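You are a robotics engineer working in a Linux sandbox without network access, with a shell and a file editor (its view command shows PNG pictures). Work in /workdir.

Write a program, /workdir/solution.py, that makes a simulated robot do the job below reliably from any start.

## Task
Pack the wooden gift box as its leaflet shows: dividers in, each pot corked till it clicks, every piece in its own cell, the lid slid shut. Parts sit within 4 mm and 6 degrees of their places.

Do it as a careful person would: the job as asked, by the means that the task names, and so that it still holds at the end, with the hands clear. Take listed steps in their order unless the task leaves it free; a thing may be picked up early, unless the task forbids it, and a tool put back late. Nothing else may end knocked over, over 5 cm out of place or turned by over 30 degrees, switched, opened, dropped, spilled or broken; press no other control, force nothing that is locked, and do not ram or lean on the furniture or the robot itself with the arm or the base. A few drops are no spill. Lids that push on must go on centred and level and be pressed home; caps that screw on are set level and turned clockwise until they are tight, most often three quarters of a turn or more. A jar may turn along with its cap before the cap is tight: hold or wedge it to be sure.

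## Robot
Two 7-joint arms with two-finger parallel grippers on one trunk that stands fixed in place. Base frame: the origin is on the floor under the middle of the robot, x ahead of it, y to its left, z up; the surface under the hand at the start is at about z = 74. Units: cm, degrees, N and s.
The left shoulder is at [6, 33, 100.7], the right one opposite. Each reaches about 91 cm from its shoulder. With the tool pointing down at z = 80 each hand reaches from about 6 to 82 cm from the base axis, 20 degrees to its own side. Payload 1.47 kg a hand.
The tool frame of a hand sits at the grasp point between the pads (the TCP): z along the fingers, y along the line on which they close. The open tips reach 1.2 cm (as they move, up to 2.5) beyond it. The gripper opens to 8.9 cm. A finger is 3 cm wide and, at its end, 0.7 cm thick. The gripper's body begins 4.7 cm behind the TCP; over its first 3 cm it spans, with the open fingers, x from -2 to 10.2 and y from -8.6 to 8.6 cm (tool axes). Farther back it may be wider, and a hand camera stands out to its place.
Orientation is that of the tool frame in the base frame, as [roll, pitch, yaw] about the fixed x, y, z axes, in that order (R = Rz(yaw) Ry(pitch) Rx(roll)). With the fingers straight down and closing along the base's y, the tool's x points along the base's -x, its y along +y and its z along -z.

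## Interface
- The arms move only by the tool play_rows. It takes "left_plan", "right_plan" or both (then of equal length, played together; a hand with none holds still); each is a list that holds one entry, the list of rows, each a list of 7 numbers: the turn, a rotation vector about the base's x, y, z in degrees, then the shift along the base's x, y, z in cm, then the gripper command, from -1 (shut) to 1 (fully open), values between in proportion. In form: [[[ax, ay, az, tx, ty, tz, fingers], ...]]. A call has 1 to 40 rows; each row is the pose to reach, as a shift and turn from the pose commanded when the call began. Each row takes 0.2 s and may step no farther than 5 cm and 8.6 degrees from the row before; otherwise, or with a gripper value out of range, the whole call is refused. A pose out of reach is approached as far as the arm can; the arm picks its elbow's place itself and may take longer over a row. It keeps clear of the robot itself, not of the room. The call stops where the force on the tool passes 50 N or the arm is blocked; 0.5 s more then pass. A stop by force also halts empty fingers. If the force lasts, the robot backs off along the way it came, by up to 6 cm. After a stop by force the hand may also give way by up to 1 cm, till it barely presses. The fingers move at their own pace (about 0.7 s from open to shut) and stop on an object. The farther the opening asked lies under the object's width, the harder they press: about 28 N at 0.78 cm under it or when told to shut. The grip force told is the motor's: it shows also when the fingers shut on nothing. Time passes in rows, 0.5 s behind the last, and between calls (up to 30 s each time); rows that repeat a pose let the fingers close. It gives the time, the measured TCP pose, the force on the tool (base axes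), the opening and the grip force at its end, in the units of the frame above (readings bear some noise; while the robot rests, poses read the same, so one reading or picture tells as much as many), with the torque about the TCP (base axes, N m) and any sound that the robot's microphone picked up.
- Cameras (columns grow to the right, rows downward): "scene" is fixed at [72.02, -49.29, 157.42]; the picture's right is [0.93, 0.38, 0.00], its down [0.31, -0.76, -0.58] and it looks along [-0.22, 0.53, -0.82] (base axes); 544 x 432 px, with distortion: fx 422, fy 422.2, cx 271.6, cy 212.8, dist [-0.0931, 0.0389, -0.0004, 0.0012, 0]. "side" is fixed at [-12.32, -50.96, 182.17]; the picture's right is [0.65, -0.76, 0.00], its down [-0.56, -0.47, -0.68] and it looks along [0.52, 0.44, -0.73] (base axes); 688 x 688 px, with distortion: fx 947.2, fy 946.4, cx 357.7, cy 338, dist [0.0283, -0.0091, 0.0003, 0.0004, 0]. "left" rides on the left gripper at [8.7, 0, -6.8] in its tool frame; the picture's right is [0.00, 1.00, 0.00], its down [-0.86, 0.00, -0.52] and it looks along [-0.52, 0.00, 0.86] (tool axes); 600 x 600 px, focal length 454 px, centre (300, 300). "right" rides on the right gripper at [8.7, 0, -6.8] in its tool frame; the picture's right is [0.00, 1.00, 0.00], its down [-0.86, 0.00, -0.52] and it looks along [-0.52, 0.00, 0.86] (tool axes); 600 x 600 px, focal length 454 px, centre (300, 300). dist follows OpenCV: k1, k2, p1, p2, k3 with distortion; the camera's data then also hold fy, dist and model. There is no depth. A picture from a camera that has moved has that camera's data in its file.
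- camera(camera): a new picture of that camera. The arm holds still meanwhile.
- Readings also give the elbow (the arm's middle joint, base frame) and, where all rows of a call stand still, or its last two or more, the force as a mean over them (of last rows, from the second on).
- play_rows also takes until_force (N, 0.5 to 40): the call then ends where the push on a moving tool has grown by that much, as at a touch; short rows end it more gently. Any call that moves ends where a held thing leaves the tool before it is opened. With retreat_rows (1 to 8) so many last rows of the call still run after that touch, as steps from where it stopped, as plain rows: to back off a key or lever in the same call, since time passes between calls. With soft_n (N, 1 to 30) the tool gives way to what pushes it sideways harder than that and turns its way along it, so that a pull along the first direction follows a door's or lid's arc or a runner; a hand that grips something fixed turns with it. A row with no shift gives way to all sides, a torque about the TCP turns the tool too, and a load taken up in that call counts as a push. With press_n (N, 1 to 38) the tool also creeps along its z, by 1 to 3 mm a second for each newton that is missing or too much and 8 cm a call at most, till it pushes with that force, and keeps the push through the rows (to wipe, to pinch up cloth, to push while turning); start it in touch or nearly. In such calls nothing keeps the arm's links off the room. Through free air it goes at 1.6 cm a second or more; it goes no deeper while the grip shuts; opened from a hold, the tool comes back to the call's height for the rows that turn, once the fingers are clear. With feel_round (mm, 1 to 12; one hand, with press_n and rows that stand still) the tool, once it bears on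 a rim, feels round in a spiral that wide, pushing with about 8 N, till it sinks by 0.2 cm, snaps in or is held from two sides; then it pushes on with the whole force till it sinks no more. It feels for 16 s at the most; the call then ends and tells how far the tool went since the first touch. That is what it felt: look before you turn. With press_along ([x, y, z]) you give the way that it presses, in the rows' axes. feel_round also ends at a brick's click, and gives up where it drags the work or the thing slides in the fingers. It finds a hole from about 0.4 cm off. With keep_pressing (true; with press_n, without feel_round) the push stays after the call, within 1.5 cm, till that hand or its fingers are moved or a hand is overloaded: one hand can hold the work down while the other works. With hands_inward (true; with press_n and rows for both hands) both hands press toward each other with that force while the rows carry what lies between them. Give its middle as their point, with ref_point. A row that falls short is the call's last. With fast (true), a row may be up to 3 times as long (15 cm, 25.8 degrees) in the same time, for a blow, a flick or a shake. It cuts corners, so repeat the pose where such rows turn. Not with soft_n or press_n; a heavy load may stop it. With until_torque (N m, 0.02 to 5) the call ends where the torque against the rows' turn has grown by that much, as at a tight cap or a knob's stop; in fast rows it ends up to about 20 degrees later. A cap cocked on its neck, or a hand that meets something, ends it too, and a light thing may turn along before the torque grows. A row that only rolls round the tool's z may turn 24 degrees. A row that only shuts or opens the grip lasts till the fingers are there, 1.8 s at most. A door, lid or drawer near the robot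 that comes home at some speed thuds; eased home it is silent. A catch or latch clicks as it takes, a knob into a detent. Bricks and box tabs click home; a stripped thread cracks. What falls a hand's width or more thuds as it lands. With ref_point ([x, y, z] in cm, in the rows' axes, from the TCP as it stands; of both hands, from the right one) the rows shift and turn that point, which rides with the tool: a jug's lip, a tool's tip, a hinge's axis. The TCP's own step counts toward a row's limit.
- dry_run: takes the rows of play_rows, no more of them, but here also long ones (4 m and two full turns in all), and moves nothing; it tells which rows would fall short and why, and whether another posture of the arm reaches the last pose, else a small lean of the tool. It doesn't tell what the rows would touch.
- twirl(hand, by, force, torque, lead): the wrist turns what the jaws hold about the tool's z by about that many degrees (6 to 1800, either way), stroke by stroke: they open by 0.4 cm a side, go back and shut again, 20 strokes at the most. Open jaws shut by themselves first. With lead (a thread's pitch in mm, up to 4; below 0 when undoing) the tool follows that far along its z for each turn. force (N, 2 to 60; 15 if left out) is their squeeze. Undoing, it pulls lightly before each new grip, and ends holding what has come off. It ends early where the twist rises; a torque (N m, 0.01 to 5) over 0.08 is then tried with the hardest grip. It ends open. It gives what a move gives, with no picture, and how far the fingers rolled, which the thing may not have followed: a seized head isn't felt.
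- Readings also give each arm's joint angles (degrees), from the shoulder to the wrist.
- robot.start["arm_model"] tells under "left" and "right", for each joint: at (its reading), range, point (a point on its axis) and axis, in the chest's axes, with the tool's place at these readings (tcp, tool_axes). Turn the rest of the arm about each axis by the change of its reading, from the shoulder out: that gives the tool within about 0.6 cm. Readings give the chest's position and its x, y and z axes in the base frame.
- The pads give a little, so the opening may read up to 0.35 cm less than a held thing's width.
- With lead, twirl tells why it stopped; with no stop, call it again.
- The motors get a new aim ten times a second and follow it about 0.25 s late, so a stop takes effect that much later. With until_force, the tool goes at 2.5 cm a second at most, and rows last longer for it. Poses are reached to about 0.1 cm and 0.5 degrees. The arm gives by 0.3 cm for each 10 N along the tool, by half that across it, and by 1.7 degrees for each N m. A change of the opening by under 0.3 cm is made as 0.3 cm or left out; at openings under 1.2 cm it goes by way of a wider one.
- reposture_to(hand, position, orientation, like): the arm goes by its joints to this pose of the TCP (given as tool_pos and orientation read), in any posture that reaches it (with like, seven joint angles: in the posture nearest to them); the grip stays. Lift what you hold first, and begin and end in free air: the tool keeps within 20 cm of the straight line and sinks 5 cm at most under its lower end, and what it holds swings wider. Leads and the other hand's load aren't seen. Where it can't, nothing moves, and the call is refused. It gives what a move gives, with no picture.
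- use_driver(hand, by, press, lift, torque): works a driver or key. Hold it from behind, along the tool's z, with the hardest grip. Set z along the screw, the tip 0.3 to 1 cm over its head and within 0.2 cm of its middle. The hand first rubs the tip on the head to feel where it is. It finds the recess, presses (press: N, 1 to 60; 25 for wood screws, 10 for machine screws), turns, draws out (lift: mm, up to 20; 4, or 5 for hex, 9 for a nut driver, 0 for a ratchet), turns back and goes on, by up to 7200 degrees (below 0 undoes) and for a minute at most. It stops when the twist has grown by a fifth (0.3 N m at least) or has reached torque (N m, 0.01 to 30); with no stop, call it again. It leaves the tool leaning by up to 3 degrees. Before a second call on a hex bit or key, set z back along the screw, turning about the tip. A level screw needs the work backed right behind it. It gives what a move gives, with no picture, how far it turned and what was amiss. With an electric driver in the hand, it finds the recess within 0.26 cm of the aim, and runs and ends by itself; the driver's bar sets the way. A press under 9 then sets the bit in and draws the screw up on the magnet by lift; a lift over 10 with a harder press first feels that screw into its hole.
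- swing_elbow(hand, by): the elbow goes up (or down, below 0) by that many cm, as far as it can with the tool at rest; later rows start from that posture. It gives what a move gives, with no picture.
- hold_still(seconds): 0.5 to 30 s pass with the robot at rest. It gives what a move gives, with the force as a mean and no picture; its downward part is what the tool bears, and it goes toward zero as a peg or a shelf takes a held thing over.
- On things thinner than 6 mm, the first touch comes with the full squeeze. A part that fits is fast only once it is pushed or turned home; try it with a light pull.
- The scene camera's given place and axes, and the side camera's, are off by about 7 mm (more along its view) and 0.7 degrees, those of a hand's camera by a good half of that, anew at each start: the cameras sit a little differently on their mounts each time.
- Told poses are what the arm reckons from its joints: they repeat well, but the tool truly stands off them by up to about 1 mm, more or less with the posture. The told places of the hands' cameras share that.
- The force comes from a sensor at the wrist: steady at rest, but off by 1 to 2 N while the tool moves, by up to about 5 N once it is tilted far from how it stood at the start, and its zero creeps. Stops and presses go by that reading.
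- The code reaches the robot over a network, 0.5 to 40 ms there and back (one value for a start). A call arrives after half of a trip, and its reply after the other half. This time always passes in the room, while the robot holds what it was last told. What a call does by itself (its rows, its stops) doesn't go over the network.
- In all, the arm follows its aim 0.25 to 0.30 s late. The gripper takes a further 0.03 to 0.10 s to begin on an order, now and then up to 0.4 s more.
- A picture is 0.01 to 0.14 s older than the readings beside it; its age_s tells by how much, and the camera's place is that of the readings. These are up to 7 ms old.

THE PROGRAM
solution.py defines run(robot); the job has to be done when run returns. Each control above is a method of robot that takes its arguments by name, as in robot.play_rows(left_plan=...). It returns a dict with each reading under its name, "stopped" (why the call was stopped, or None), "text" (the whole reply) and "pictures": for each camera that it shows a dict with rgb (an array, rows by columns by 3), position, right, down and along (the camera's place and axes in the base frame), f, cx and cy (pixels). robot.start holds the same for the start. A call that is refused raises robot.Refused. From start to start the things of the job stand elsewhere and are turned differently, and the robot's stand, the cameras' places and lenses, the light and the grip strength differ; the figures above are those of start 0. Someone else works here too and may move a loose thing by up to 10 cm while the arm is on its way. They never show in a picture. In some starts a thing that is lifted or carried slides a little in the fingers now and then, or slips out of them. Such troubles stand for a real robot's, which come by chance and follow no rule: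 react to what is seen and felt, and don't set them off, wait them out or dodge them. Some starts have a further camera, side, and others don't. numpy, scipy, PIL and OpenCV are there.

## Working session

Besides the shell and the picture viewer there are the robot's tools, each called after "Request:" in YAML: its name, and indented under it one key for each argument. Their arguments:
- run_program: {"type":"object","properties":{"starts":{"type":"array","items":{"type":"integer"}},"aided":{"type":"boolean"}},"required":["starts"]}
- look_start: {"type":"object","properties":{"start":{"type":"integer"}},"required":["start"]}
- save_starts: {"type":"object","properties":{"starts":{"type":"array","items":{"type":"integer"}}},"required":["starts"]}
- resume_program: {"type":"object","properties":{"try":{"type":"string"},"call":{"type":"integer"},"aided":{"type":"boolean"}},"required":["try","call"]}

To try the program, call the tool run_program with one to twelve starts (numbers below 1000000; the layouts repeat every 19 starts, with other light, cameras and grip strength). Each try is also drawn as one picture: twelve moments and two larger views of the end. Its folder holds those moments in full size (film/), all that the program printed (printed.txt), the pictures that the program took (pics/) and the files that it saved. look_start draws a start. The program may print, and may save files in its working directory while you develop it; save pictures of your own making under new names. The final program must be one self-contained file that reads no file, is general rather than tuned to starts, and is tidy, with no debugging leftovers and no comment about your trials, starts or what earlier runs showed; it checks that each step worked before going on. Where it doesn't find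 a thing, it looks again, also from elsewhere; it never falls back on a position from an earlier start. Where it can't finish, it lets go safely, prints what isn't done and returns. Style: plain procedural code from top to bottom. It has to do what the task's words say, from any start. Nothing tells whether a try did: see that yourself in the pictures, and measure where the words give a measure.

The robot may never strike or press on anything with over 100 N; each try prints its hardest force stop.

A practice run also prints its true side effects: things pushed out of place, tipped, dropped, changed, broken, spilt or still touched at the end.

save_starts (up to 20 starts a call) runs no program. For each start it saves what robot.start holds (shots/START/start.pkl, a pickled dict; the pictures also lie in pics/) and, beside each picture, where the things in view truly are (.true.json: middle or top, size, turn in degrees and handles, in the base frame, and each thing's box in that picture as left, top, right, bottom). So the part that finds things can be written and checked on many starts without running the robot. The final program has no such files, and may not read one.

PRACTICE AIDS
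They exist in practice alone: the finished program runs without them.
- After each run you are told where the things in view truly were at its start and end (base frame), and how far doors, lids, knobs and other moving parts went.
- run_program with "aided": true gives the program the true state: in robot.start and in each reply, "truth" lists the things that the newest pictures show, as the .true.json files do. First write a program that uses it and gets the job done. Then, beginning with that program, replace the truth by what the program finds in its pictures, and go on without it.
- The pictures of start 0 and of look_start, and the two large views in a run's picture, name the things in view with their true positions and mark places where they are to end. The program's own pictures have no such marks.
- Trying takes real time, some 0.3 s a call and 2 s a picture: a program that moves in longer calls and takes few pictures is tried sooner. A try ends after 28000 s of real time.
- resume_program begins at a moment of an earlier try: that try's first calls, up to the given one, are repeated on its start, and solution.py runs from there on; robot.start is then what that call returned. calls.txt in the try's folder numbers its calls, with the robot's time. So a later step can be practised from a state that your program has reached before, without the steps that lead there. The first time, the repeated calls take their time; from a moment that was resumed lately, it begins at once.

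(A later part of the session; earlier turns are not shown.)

```bash
cd /workdir && wc -l src/*.py && cat src/a_head.py src/b_shapes.py
```

```text
   75 src/a_head.py
  103 src/b_shapes.py
  382 src/c_see.py
  166 src/d_arm.py
  415 src/e_world.py
  377 src/f_hand.py
  129 src/g_box.py
  259 src/h_job.py
  101 src/x_dev.py
 2007 total
"""Pack the wooden gift box: dividers, corked pots, burner and match holder, then the lid.

Lengths are in cm, angles in degrees, poses are 4 x 4 matrices in the base frame.
"""
import contextlib
import itertools

import cv2
import numpy as np
from scipy import ndimage
from scipy.optimize import least_squares
from scipy.spatial.transform import Rotation

TABLE = 74.0
SIDE = {'left': 1, 'right': -1}
UP = np.array([0.0, 0.0, 1.0])


# ---------------------------------------------------------------- poses

def frame(shift=(0, 0, 0), yaw=0.0, pitch=0.0, roll=0.0):
    pose = np.eye(4)
    pose[:3, :3] = Rotation.from_euler('xyz', [roll, pitch, yaw], degrees=True).as_matrix()
    pose[:3, 3] = shift
    return pose


def apply(pose, points):
    return np.asarray(points, float) @ pose[:3, :3].T + pose[:3, 3]


def inverse(pose):
    return np.linalg.inv(pose)


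def shifted(pose, shift):
    return frame(shift) @ pose


def nudged(pose, step):
    """The pose turned about its origin by the rotation vector step[:3] and shifted by step[3:]."""
    moved = pose.copy()
    moved[:3, :3] = Rotation.from_rotvec(step[:3], degrees=True).as_matrix() @ pose[:3, :3]
    moved[:3, 3] += step[3:]
    return moved


def step_between(a, b):
    turn = Rotation.from_matrix(b[:3, :3] @ a[:3, :3].T).as_rotvec(degrees=True)
    return np.r_[turn, b[:3, 3] - a[:3, 3]]


def distance(a, b):
    return np.linalg.norm(a[:3, 3] - b[:3, 3])


def is_near(a, b, shift, turn):
    return distance(a, b) < shift and np.linalg.norm(step_between(a, b)[:3]) < turn


def tilt(pose):
    return np.degrees(np.arccos(np.clip(pose[2, 2], -1, 1)))


def heading(vector):
    return np.degrees(np.arctan2(vector[1], vector[0]))


def wrap(angle):
    return (angle + 180) % 360 - 180


def lattice(*axes):
    return np.array(list(itertools.product(*axes)), float)


# ---------------------------------------------------------------- shapes
# A shape has convex parts (points, colour), the main one first, and further edges (start, end, open side).

# Against the colour of the table: hue, its half width, and the least saturation in a thing's middle and at its
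# outline, where glossy things fade.
COLOURS = {'red': (-8, 14, 0.45, 0.3), 'green': (-130, 21, 0.22, 0.15), 'purple': (42, 23, 0.22, 0.15),
           'blue': (95, 28, 0.16, 0.12), 'yellow': (-65, 12, 0.6, 0.36), 'cork': (-40, 15, 0.36, 0.3),
           'wood': (-52, 17, 0.42, 0.42), 'ply': (-49, 12, 0.38, 0.36), 'cream': (-48, 23, 0.22, 0.22)}
POTS = ('red', 'green', 'yellow', 'purple')
LENGTH = {'long': 15.5, 'short': 10.2}
DIVIDER_HEIGHT, CORKED_HEIGHT = 3.4, 5.85
BOX_FLOOR, BOX_SILL, BOX_TOP = 0.6, 6.6, 7.48
HANDLE = 7.6
# Where the notches of a divider are, and its upright pose in the axes of the same divider lying flat.
NOTCHES = {'long': lattice((-2.65, 2.65), [0], (2.3, 2.6, 2.9)), 'short': lattice([0], [0], (0.5, 0.8, 1.1))}
LAID = frame((0, -DIVIDER_HEIGHT / 2, 0.15), roll=-90)


def block(xs, ys, zs):
    return lattice(xs, ys, zs)


def bounds(shape):
    points = np.vstack([points for points, _ in shape['parts']])
    return points.min(axis=0), points.max(axis=0)


def heights(shape, pose):
    """How far over the table the shape begins and ends at this pose."""
    z = np.concatenate([apply(pose, points)[:, 2] for points, _ in shape['parts']]) - TABLE
    return z.min(), z.max()


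def turned(*profile):
    """Rings round the z axis, one for each (radius, height)."""
    angle = np.radians(np.arange(0, 360, 7.5))
    return np.vstack([np.c_[r * np.cos(angle), r * np.sin(angle), np.full(48, z)] for r, z in profile])


def tip(width):
    """How far the finger tips reach beyond the TCP at this opening."""
    return np.sqrt(5.5 ** 2 - (width / 2 - 0.9) ** 2) - 3.054


def divider_part(kind, y=0.0, z=0.0):
    return block((-LENGTH[kind] / 2, LENGTH[kind] / 2), (y - 0.15, y + 0.15), (z, z + DIVIDER_HEIGHT)), 'ply'


def make_shapes():
    pot = turned((2.15, 0), (2.21, 0.3), (2.21, 2.95), (1.64, 4.4))
    stand = block((-2.6, 2.6), (-5.1, 5.1), (0, 1.3)), 'cork'
    parts = {
        'cork': [(turned((1.37, 0.7), (1.37, 2.08)), 'cork'), (turned((1.0, 0), (1.15, 0.3), (1.15, 0.7)), 'plug')],
        'burner': [(turned((2.12, 0), (2.15, 0.3), (0.9, 1.1)), 'yellow'), (turned((0.55, 1.1), (0.55, 3)), 'yellow'),
                   (turned((0.55, 3), (1.35, 4), (1.33, 5.6)), 'yellow')],
        'match holder': [(turned((2.15, 0), (2.15, 2.2), (1.85, 2.7)), 'blue'),
                         (turned((1.31, 2.7), (1.31, 5.2), (1.15, 5.6)), 'matches')],
        'stand': [stand],
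        'rack': [stand, *(divider_part(kind, y, 0.4) for kind, y in (('short', -3.6), ('short', 0), ('long', 3.6)))],
        'box': [(np.vstack([block((-8.7, 8.7), (-6.04, 6.04), (0, BOX_SILL)),
                            block((-8.7, 6.5), (-6.04, 6.04), [BOX_TOP])]), 'wood')],
        'lid': [(block((-8.4, 6.74), (-5.2, 5.2), [0.33]), 'cream'),
                (block((6.8, 8.4), (-2.5, 2.5), (0.3, 2.1)), 'cork')],
    }
    for kind in LENGTH:
        parts[kind] = [divider_part(kind)]
        parts[kind + ' flat'] = [(apply(LAID, divider_part(kind)[0]), 'ply')]
    for colour in POTS:
        parts[colour + ' pot'] = [(pot, colour)]
        parts[colour + ' corked'] = [(pot, colour), (turned((1.37, 4.45), (1.37, 5.83)), 'cork')]
    shapes = {name: {'parts': parts[name], 'edges': []} for name in parts}
    for side in (1, -1):
        shapes['box']['edges'].append(((-7.8, side * 5.15, BOX_TOP), (7.3, side * 5.15, BOX_TOP), (0, -side, 0)))
        shapes['lid']['edges'].append(((-7.2, side * 4.57, 0.33), (5.6, side * 4.57, 0.33), (0, 0, 0)))
    shapes['box']['edges'] += [((-8.2, -4.8, BOX_TOP), (-8.2, 4.8, BOX_TOP), (0.1, 0, 0)),
                               ((7.8, -4.8, BOX_SILL), (7.8, 4.8, BOX_SILL), (-0.1, 0, 0))]
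    shapes['lid']['edges'] += [((x, -4.3, 0.33), (x, 4.3, 0.33), (0, 0, 0)) for x in (-7.57, 5.91)]
    return shapes


SHAPES = make_shapes()
ROUND = {name for name in SHAPES if len(SHAPES[name]['parts'][0][0]) > 48}

BOX_WALLS = [block((-8.7, 8.7), (-6.04, 6.04), (0, BOX_FLOOR)),
             block((-8.7, 8.7), (5.15, 6.04), (0, BOX_TOP)), block((-8.7, 8.7), (-6.04, -5.15), (0, BOX_TOP)),
             block((-8.7, -7.8), (-6.04, 6.04), (0, BOX_TOP)), block((7.8, 8.7), (-6.04, 6.04), (0, BOX_SILL))]

# For each kind of shape: the height of the finger tips over its foot, and its width there.
GRIPS = {'cork': (0.7, 2.74), 'pot': (1.2, 4.4), 'corked': (4.55, 2.74), 'burner': (3.3, 2.75), 'holder': (3.3, 2.6),
         'long': (1.3, 0.3), 'short': (1.3, 0.3), 'flat': (0.02, 3.4), 'lid': (0.5, 1.6), 'box': (6.3, 0.9)}
# For a round thing that has fallen over: its width, and how far along it the fingers go from its top and its foot.
BANDS = {'cork': [(2.74, 0.25, 1.85)], 'pot': [(4.4, 0.8, 3.3)], 'corked': [(4.4, 0.8, 3.3), (2.74, 4.55, None)],
         'burner': [(2.75, 3.3, None), (4.3, None, 1.5)], 'holder': [(4.3, 0.3, 2.6), (2.6, 3.0, None)]}
# Where the dividers stand in their rack.
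SLOTS = {'long divider': 3.6, 'first short divider': 0, 'second short divider': -3.6}
# Where each piece goes, in the box's axes (x points to the end where the lid enters), in the leaflet's order.
DIVIDERS = {'long divider': (0, 0), 'first short divider': (-2.65, 90), 'second short divider': (2.65, 90)}
CELLS = {'red pot': (-5.3, 2.65), 'green pot': (5.3, 2.65), 'burner': (0, -2.65), 'match holder': (0, 2.65),
         'yellow pot': (-5.3, -2.65), 'purple pot': (5.3, -2.65)}
# The lid's middle along the box: when it is shut, when its far edge is on the sill, and when it rests on the rims.
LID_SHUT, LID_OUT, LID_REST = 0.25, 16.65, -1.5
```

```bash
cd /workdir && cat src/g_box.py src/h_job.py
```

```text
# ---------------------------------------------------------------- where the box has to stand

SLANT = 22


def fixed_obstacles():
    return obstacles(*(name for name in STATE['things'] if name != 'stand'))


def divider_rests(name):
    """Poses in the box's axes at which a divider stands along a rim."""
    rims = [(-0.5, 5.6, 0), (-0.5, -5.6, 0)] + [(-8.45, 0, 90)] * ('short' in name)
    return [frame((x, y, BOX_TOP), yaw + flip) for x, y, yaw in rims for flip in (0, 180)]


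def divider_ways(name, maps, spare=0.0):
    """The ways to bring a divider into the box: its merit, the hand, its grip, its rest on a rim and its seat."""
    box, (x, yaw), ways = pose_of('box'), DIVIDERS[name], []
    holds = [(0, hand, load['grip']) for hand, load in STATE['held'].items() if load['name'] == name]
    if not holds:
        around = obstacles(*list(DIVIDERS)[:list(DIVIDERS).index(name) + 1])
        holds = [(rank(hand, pose_of(name) @ grip, width, around), hand, grip)
                 for hand in SIDE for grip, width in grips(name)]
    for (merit, hand, grip), flip in itertools.product([hold for hold in holds if hold[0] >= 0], (0, 180)):
        seat = frame((x, 0, BOX_FLOOR), yaw + flip)
        if all(reaches(hand, box @ seat @ frame(yaw=turn) @ grip, spare) for turn in (0, SLANT)):
            for rest in divider_rests(name):
                poses = [box @ place @ grip for place in (rest, seat)]
                clear = min(rank(hand, pose, 0.3, maps) for pose in poses)
                if clear > 1 and reaches(hand, poses[0], spare):
                    ease = min(6, *(slack(hand, pose) for pose in poses)) / 6 - len(line(hand, *poses)) / 25
                    ways.append((min(merit, clear) + ease, hand, grip, rest, seat))
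    return ways


def cell_poses(hand, name, maps, spare=0.0):
    """Tool poses over a cell that this hand reaches, closing along the box; their height is still to be set."""
    poses = [pose_of('box') @ pointing_down((*CELLS[name], 6.5), yaw) for yaw in (90, 270)]
    return [pose for pose in poses if reaches(hand, pose, spare) and rank(hand, pose, 1.5, maps) > 1]


def brace_poses(hand, maps, spare=0.0):
    """Tool poses at which this hand bears on the closed end of the box, with its arm on its own side."""
    box = pose_of('box')
    poses = [box @ pointing_down((-8.45, 0, BOX_TOP + tip(0)), yaw) for yaw in (0, 25, -25, 50, -50)]
    return [pose for pose in poses if box[1, 0] * SIDE[hand] < 0.1 and reaches(hand, pose, spare)
            and rank(hand, pose, 0, maps) > 2]


def lid_ways(hand, maps, spare=0.0):
    """The ways to hold the lid with which this hand can slide it in, while the other holds the box down."""
    places = [pose_of('box') @ frame((x, 0, BOX_SILL)) for x in (LID_OUT + 1, LID_OUT / 2, LID_REST)]
    points = body_points(SHAPES['lid'])
    return [(grip, width) for grip, width in grips('lid')
            if all(reaches(hand, place @ grip, spare) for place in places)
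            and all(room(maps, apply(place, np.vstack([points, apply(grip, hand_points(width))]))) > 3
                    for place in places) and brace_poses(other(hand), maps, spare)]


def box_suits(maps, spare):
    """Whether the box stands so that it can be filled or, once it is full, shut."""
    todo = [name for name in (*CELLS, *DIVIDERS) if name not in STATE['packed']]
    if not todo:
        return any(lid_ways(hand, maps, spare) for hand in SIDE)
    return all(any(cell_poses(hand, name, maps, spare) for hand in SIDE) if name in CELLS
               else divider_ways(name, maps, spare) for name in todo)


def drag_ways(source, target, maps):
    """The ways to drag the box past all that is fixed: the hand, its grip, the cells swept, the loose things there."""
    corners, loose = SHAPES['box']['parts'][0][0], loose_things()
    fixed = obstacles('box', *loose)[0] > 0
    for hand, (grip, width) in itertools.product(free_hands(), grips('box')):
        way = [source @ grip] + line(hand, source @ grip, target @ grip, 1.5)
        if all(rank(hand, pose, width, maps) > 1 for pose in [way[0], way[-1], *way[2:-1:2]]):
            cells = [footprint(apply(pose @ inverse(grip), corners)) > 0 for pose in way]
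            swept = cv2.dilate(np.any(cells, axis=0).astype(np.uint8), disc(2)) > 0
            goal = cv2.dilate(cells[-1].astype(np.uint8), disc(4)) > 0
            swept = swept & (cv2.dilate(cells[0].astype(np.uint8), disc(2)) == 0) | np.any(cells[1:], axis=0) | goal
            if not (swept & fixed).any():
                yield hand, grip, swept, [name for name in loose if (swept & loose[name]).any()]


def plan_drag(maps):
    """The cheapest drag to a place where the box suits, counting its length, its turn and the things in its way."""
    source, best, least = pose_of('box'), None, np.inf
    places = lattice(np.arange(40, 73, 2), np.arange(-30, 31, 2), np.arange(-180, 180, 12))
    lengths = np.linalg.norm(places[:, :2] - source[:2, 3], axis=1) + abs(places[:, 2]) / 8
    outline = lattice(np.linspace(-9.7, 9.7, 9), np.linspace(-7, 7, 7), [0.5])
    for length, (x, y, turn) in sorted(zip(lengths, places.tolist())):
        if length > least:
            break
        target = frame((x, y, TABLE), heading(source[:3, 0]) + turn)
        put('box', 'box', target)
        suits = overlap(maps[:1], apply(target, outline)).max() < 0 and box_suits(maps, 1.5)
        put('box', 'box', source)
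        for hand, grip, swept, names in drag_ways(source, target, maps) if suits else ():
            if length + 8 * len(names) < least:
                best, least = (target, hand, grip, swept, names), length + 8 * len(names)
    if not best:
        raise Trouble('there is no way to bring the box to a better place')
    return best


def check_box(hand):
    """Measure the box from above. Returns the views."""
    views = views_from(hand, poses_round(hand, pose_of('box')[:3, 3])[1:3])
    check_place(views, 'box', 1.5, 0.5)
    return views


def settle_box():
    """Drag the box by its wall, but only if its cells are out of reach or the lid has no room to slide in."""
    maps = fixed_obstacles()
    if box_suits(maps, 0.0):
        return
    target, hand, grip, swept, names = plan_drag(maps)
    for name in names:
        shift_thing(name, within_grasp(SIDE, grips(name)), swept)
    take(hand, 'box', grip, GRIPS['box'][1])
    stopped = play(hand, line(hand, tool_pose(hand), shifted(holding_at(hand, target), 0.1 * UP), 0.6), until_force=15)
    place = load_pose(hand)
    let_go(hand, 1.2)
    put('box', 'box', frame((*place[:2, 3], TABLE), heading(place[:3, 0])))
    if stopped:
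        raise Trouble('the box met something as it was dragged')
    check_box(hand)


# ---------------------------------------------------------------- the job

def pack(name):
    STATE['contents'] += [apply(inverse(pose_of('box')), points) for points in solids(name)]
    STATE['packed'].append(name)
    del STATE['things'][name]


def right_divider(name):
    """Free a divider that has fallen. If it lies flat, bring it upright into the hand that reaches the box best."""
    if max(best_grip(hand, name)[0] for hand in SIDE) < 0:
        raise draw_clear(name, grips(name))
    if kind_of(name) == 'flat':
        giver = max(SIDE, key=lambda hand: np.linalg.norm(from_shoulder(hand, pose_of('box')[:3, 3])))
        if best_grip(giver, name)[0] < 0:
            shift_thing(name, within_grasp([giver], grips(name)))
        take(giver, name, *best_grip(giver, name)[1:])
        hand_over(giver)


def fit_divider(name):
    """Lower a divider into the box at a slant, square it up over the ribs, and push it to the floor."""
    ways = divider_ways(name, fixed_obstacles())
    if not ways:
        raise Trouble(f'no hand can bring the {name} to the box')
    _, hand, grip, rest, seat = max(ways, key=lambda way: way[0])
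    if hand in free_hands():
        take(hand, name, grip, GRIPS[kind_of(name)][1])
        rise(hand, tool_pose(hand)[2, 3] + 2.5, 0.8)
    park(other(hand))

    def at(height, slant):
        return holding_at(hand, pose_of('box') @ seat @ frame((0, 0, height - BOX_FLOOR), slant))
    hover_over(hand, 'box', lambda box: holding_at(hand, box @ rest @ frame((0, 0, SLIDE))), 0.5)
    reseat(hand, pose_of('box') @ rest)
    hover_over(hand, 'box', lambda box: at(BOX_TOP + SLIDE, SLANT), 0.5)
    over_ribs = 4.1 if 'long' in name else 4.8
    if feel(hand, at(over_ribs, SLANT), 4) > 0.3:
        raise Trouble(f'the {name} met the rim of the box')
    go(hand, at(over_ribs, 0), 0.5)
    if feel(hand, at(BOX_FLOOR - 0.35, 0), 10, 0.25) > 0.8:
        raise Trouble(f'the {name} did not slide into its slots')
    let_go(hand, 1.2)
    pack(name)


def mouth_ways():
    """The ways to hold a cork in the mouth of a pot."""
    return [(pointing_down((0, 0, 6.7), yaw), GRIPS['cork'][1]) for yaw in range(0, 360, 10)]


def hands_for_mouth(name):
    """The hands that reach the mouth of the pot, which is brought nearer if there is none."""
    if all(best_grip(hand, name, mouth_ways())[0] < 0 for hand in SIDE):
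        shift_thing(name, within_grasp(SIDE, mouth_ways()))
    return [hand for hand in SIDE if best_grip(hand, name, mouth_ways())[0] >= 0]


def cork(name):
    """Set a cork into the pot where it stands."""
    corks, maps = [which for which in STATE['things'] if which.startswith('cork')], fixed_obstacles()
    if not corks:
        raise Trouble('no cork was found')

    def merit(choice):
        hand, which = choice
        return (np.clip(best_grip(hand, which)[0], -6, 3) + bool(cell_poses(hand, name, maps)) / 2
                - distance(pose_of(which), pose_of(name)) / 15)
    hand, which = max(itertools.product(hands_for_mouth(name), corks), key=merit)
    take(hand, which, *bring_near(which, hand))
    over = best_grip(hand, name, mouth_ways())[1]
    spin = frame(yaw=heading(over[:3, 1]) - heading(STATE['held'][hand]['grip'][:3, 1]))

    def at(pot, height):
        return holding_at(hand, pot @ frame((0, 0, height)) @ spin)
    hover_over(hand, name, lambda pot: at(pot, 7.0), 0.35)
    STATE['heard'] = ''
    if not 0.15 < feel(hand, at(pose_of(name), 3.3), 7, 0.2) < 2.0:
        raise Trouble(f'the cork did not enter the {name}')
    let_go(hand)
    del STATE['things'][which]
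    put(name, name.replace(' pot', ' corked'), pose_of(name))
    STATE['corked'][name] = which
    if 'snap' in STATE['heard']:
        STATE['clicked'].append(name)


def press_cork(name):
    """Press on the cork's top with shut fingers until it clicks."""
    hand = min(hands_for_mouth(name), key=lambda hand: distance(tool_pose(hand), pose_of(name)))
    over = best_grip(hand, name, mouth_ways())[1]
    on_top = shifted(over, (CORKED_HEIGHT + tip(0) - over[2, 3]) * UP)
    park(other(hand))
    set_fingers(hand, 0)
    hover_over(hand, name, lambda pot: shifted(pot @ on_top, 4.2 * UP), 0.3)
    STATE['heard'] = ''
    if not 0.1 < feel(hand, shifted(pose_of(name) @ on_top, -0.4 * UP), 5, 0.25) < 1.0:
        del STATE['corked'][name]
        raise Trouble(f'the cork does not sit in the {name}')
    for force in (20, 30, 38):
        if 'snap' not in STATE['heard']:
            play(hand, [tool_pose(hand)] * 8, press_n=force)
    if 'snap' not in STATE['heard']:
        feel(hand, shifted(pose_of(name) @ on_top, -1.6 * UP), 40, 0.1)
    rise(hand, pose_of(name)[2, 3] + on_top[2, 3] + 2.5, 1.0)
    if 'snap' not in STATE['heard']:
        raise Trouble(f'the cork of the {name} did not click')
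    STATE['clicked'].append(name)


def fit_piece(name):
    """Cork it if it is a pot, and stand it in its cell."""
    pose_of(name)
    if name.endswith('pot') and name not in STATE['corked']:
        cork(name)
    if name.endswith('pot') and name not in STATE['clicked']:
        press_cork(name)
    maps = fixed_obstacles()
    hand = max((hand for hand in SIDE if cell_poses(hand, name, maps)),
               key=lambda hand: min(best_grip(hand, name)[0], 3) - distance(tool_pose(hand), pose_of(name)) / 50)
    take(hand, name, *bring_near(name, hand))
    over = max(cell_poses(hand, name, maps),
               key=lambda pose: min(rank(hand, pose, 2.7, maps), 4) - len(line(hand, tool_pose(hand), pose)) / 50)
    spin = frame(yaw=heading((inverse(pose_of('box')) @ over)[:3, 1]) - heading(STATE['held'][hand]['grip'][:3, 1]))

    def at(box, height):
        return holding_at(hand, box @ frame((0.98 * CELLS[name][0], CELLS[name][1], height)) @ spin)
    hover_over(hand, 'box', lambda box: at(box, BOX_TOP + SLIDE), 0.5)
    if feel(hand, at(pose_of('box'), BOX_FLOOR - 0.15), 5, 0.3) > SLIDE + 0.2:
        raise Trouble(f'the {name} did not go down into its cell')
    let_go(hand, 0.5)
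    put(name, wanted()[name], pose_of('box') @ frame((*CELLS[name], BOX_FLOOR)))
    pack(name)


def hold_box_down(hand):
    """Bear on the closed end of the box with shut fingers, and keep pressing."""
    maps = fixed_obstacles()
    pose = max(brace_poses(hand, maps), key=lambda pose: min(slack(hand, pose), 8) + pose[:3, 0] @ -pose_of('box')[:3, 0])
    set_fingers(hand, 0)
    swing_to(hand, raised(pose, HIGH))
    go(hand, shifted(pose, 1.5 * UP))
    if not 0.2 < feel(hand, shifted(pose, -0.6 * UP), 5, 0.25) < 1.0:
        raise Trouble(f'the {hand} hand did not find the rim of the box')
    play(hand, [tool_pose(hand)] * 6, press_n=18, keep_pressing=True)


def lid_at(hand, x, height, dip=0.0, y=0.0):
    """The tool pose that holds the lid so far along the box, with its far edge dipped by that angle."""
    handle = frame((x + HANDLE, y, height), pitch=-dip)
    return holding_at(hand, pose_of('box') @ handle @ frame((-HANDLE, 0, 0)))


def start_lid(hand):
    """Lay the lid's far edge on the sill, and start it in the grooves."""
    hover_over(hand, 'box', lambda box: lid_at(hand, LID_REST, BOX_TOP + SLIDE), 0.4)
    reseat(hand, pose_of('box') @ frame((LID_REST, 0, BOX_TOP)))
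    hover_over(hand, 'box', lambda box: lid_at(hand, 2, BOX_TOP + SLIDE), 0.4)
    go(hand, lid_at(hand, LID_OUT, BOX_TOP + 1.2, 1))
    hold_box_down(other(hand))
    for y, lift in ((0, 0), (0.15, 0), (-0.15, 0), (0, 0.15), (0, -0.15)):
        go(hand, lid_at(hand, LID_OUT, BOX_SILL + 0.18 + lift, 1, y), 0.3)
        if feel(hand, lid_at(hand, LID_OUT - 4, BOX_SILL + 0.08 + lift, 0.3, y), 9, 0.2) < 1.2:
            return
        go(hand, lid_at(hand, LID_OUT, BOX_SILL + 0.18 + lift, 1, y), 0.3)
    raise Trouble('the lid did not enter its grooves')


def fit_lid():
    """Slide the lid home by its handle while the other hand holds the box down, and see that it is shut."""
    maps, started = fixed_obstacles(), abs(pose_of('lid')[2, 3] - TABLE - BOX_SILL) < 0.1
    hand = max(SIDE, key=lambda hand: (bool(lid_ways(hand, maps)), best_grip(hand, 'lid', lid_ways(hand, maps))[0]))
    take(hand, 'lid', *bring_near('lid', hand, lid_ways(hand, maps)))
    if started:
        hold_box_down(other(hand))
    else:
        start_lid(hand)
    feel(hand, lid_at(hand, LID_SHUT + 2, BOX_SILL + 0.08), 14, 0.3)
    feel(hand, lid_at(hand, LID_SHUT - 1.5, BOX_SILL + 0.08, -0.6), 12, 0.15)
    let_go(hand, 1.2)
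    clear_hands()
    views = check_box(hand)
    put('lid', 'lid', pose_of('box') @ frame((LID_SHUT, 0, BOX_SILL)))
    check_place(views, 'lid', 0.8, 0.35)
    if apply(inverse(pose_of('box')), pose_of('lid')[:3, 3])[0] > LID_SHUT + 0.2:
        raise Trouble('the lid is not shut')
    pack('lid')


def clear_hands():
    """Take both hands straight up. Empty ones first let go of what they touch, and a lid stays in its grooves."""
    for hand in SIDE:
        if STATE['held'].get(hand, {}).get('name') == 'lid' and within('box', apply(load_pose(hand), (-8, 0, 0.5))):
            let_go(hand, 1.2)
        if tool_pose(hand)[2, 3] < HIGH - 0.5:
            if hand in free_hands():
                set_fingers(hand, min(OPEN, max(STATE['opening'][hand], width_of(hand) + 0.5)))
            rise(hand, HIGH, 1.5)


def in_its_cell(name):
    place = apply(inverse(pose_of('box')), pose_of(name)[:3, 3])
    return name in CELLS and np.linalg.norm(place[:2] - CELLS[name]) < 0.35 and place[2] < BOX_FLOOR + 0.6


def in_rack(name):
    return tilt(pose_of(name)) < 6 and kind_of(name) != 'flat' and within('stand', pose_of(name)[:3, 3])


def look_anew():
    """Look the table over, put down what a hand holds, and right what has fallen."""
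    clear_hands()
    survey()
    for hand, load in list(STATE['held'].items()):
        set_aside(hand)
        if load['name'] in DIVIDERS:
            raise doubt(load['name'], f"the {load['name']} was put down to be gripped anew")
    for name in [name for name in DIVIDERS if name in STATE['things'] and not in_rack(name)]:
        right_divider(name)
    for name in [name for name, thing in STATE['things'].items() if thing['shape'] in ROUND]:
        stand_up(name)
        if in_its_cell(name):
            pack(name)
        elif pose_of(name)[2, 3] > TABLE + 0.1:
            shift_thing(name, within_grasp(SIDE, grips(name)))


def run(robot):
    STATE.update(robot=robot, reply=robot.start, heard='', opening={'left': OPEN, 'right': OPEN}, lens={},
                 calibrated=False, things={}, held={}, corked={}, clicked=[], packed=[], contents=[], last={},
                 refused=[])
    steps, troubles, lost = [*DIVIDERS, *CELLS, 'lid'], [], True
    while len(STATE['packed']) < len(steps) and len(troubles) < 14 and not any(troubles.count(t) > 3 for t in troubles):
        try:
            if lost:
                look_anew()
            name, lost = next(name for name in steps if name not in STATE['packed']), False
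            settle_box()
            if name in DIVIDERS:
                fit_divider(name)
            elif name in CELLS:
                fit_piece(name)
            else:
                fit_lid()
        except (Trouble, robot.Refused) as trouble:
            print(f'Looking again: {trouble}.')
            troubles.append(str(trouble))
            lost = True
    for hand in SIDE:
        try:
            clear_hands()
            if hand in STATE['held']:
                set_aside(hand)
            park(hand)
        except (Trouble, robot.Refused) as trouble:
            print(f'While letting go: {trouble}.')
    left = [name for name in steps if name not in STATE['packed']]
    print('Not done: ' + ', '.join(left) + '.' if left else 'The box is packed and shut.')
```

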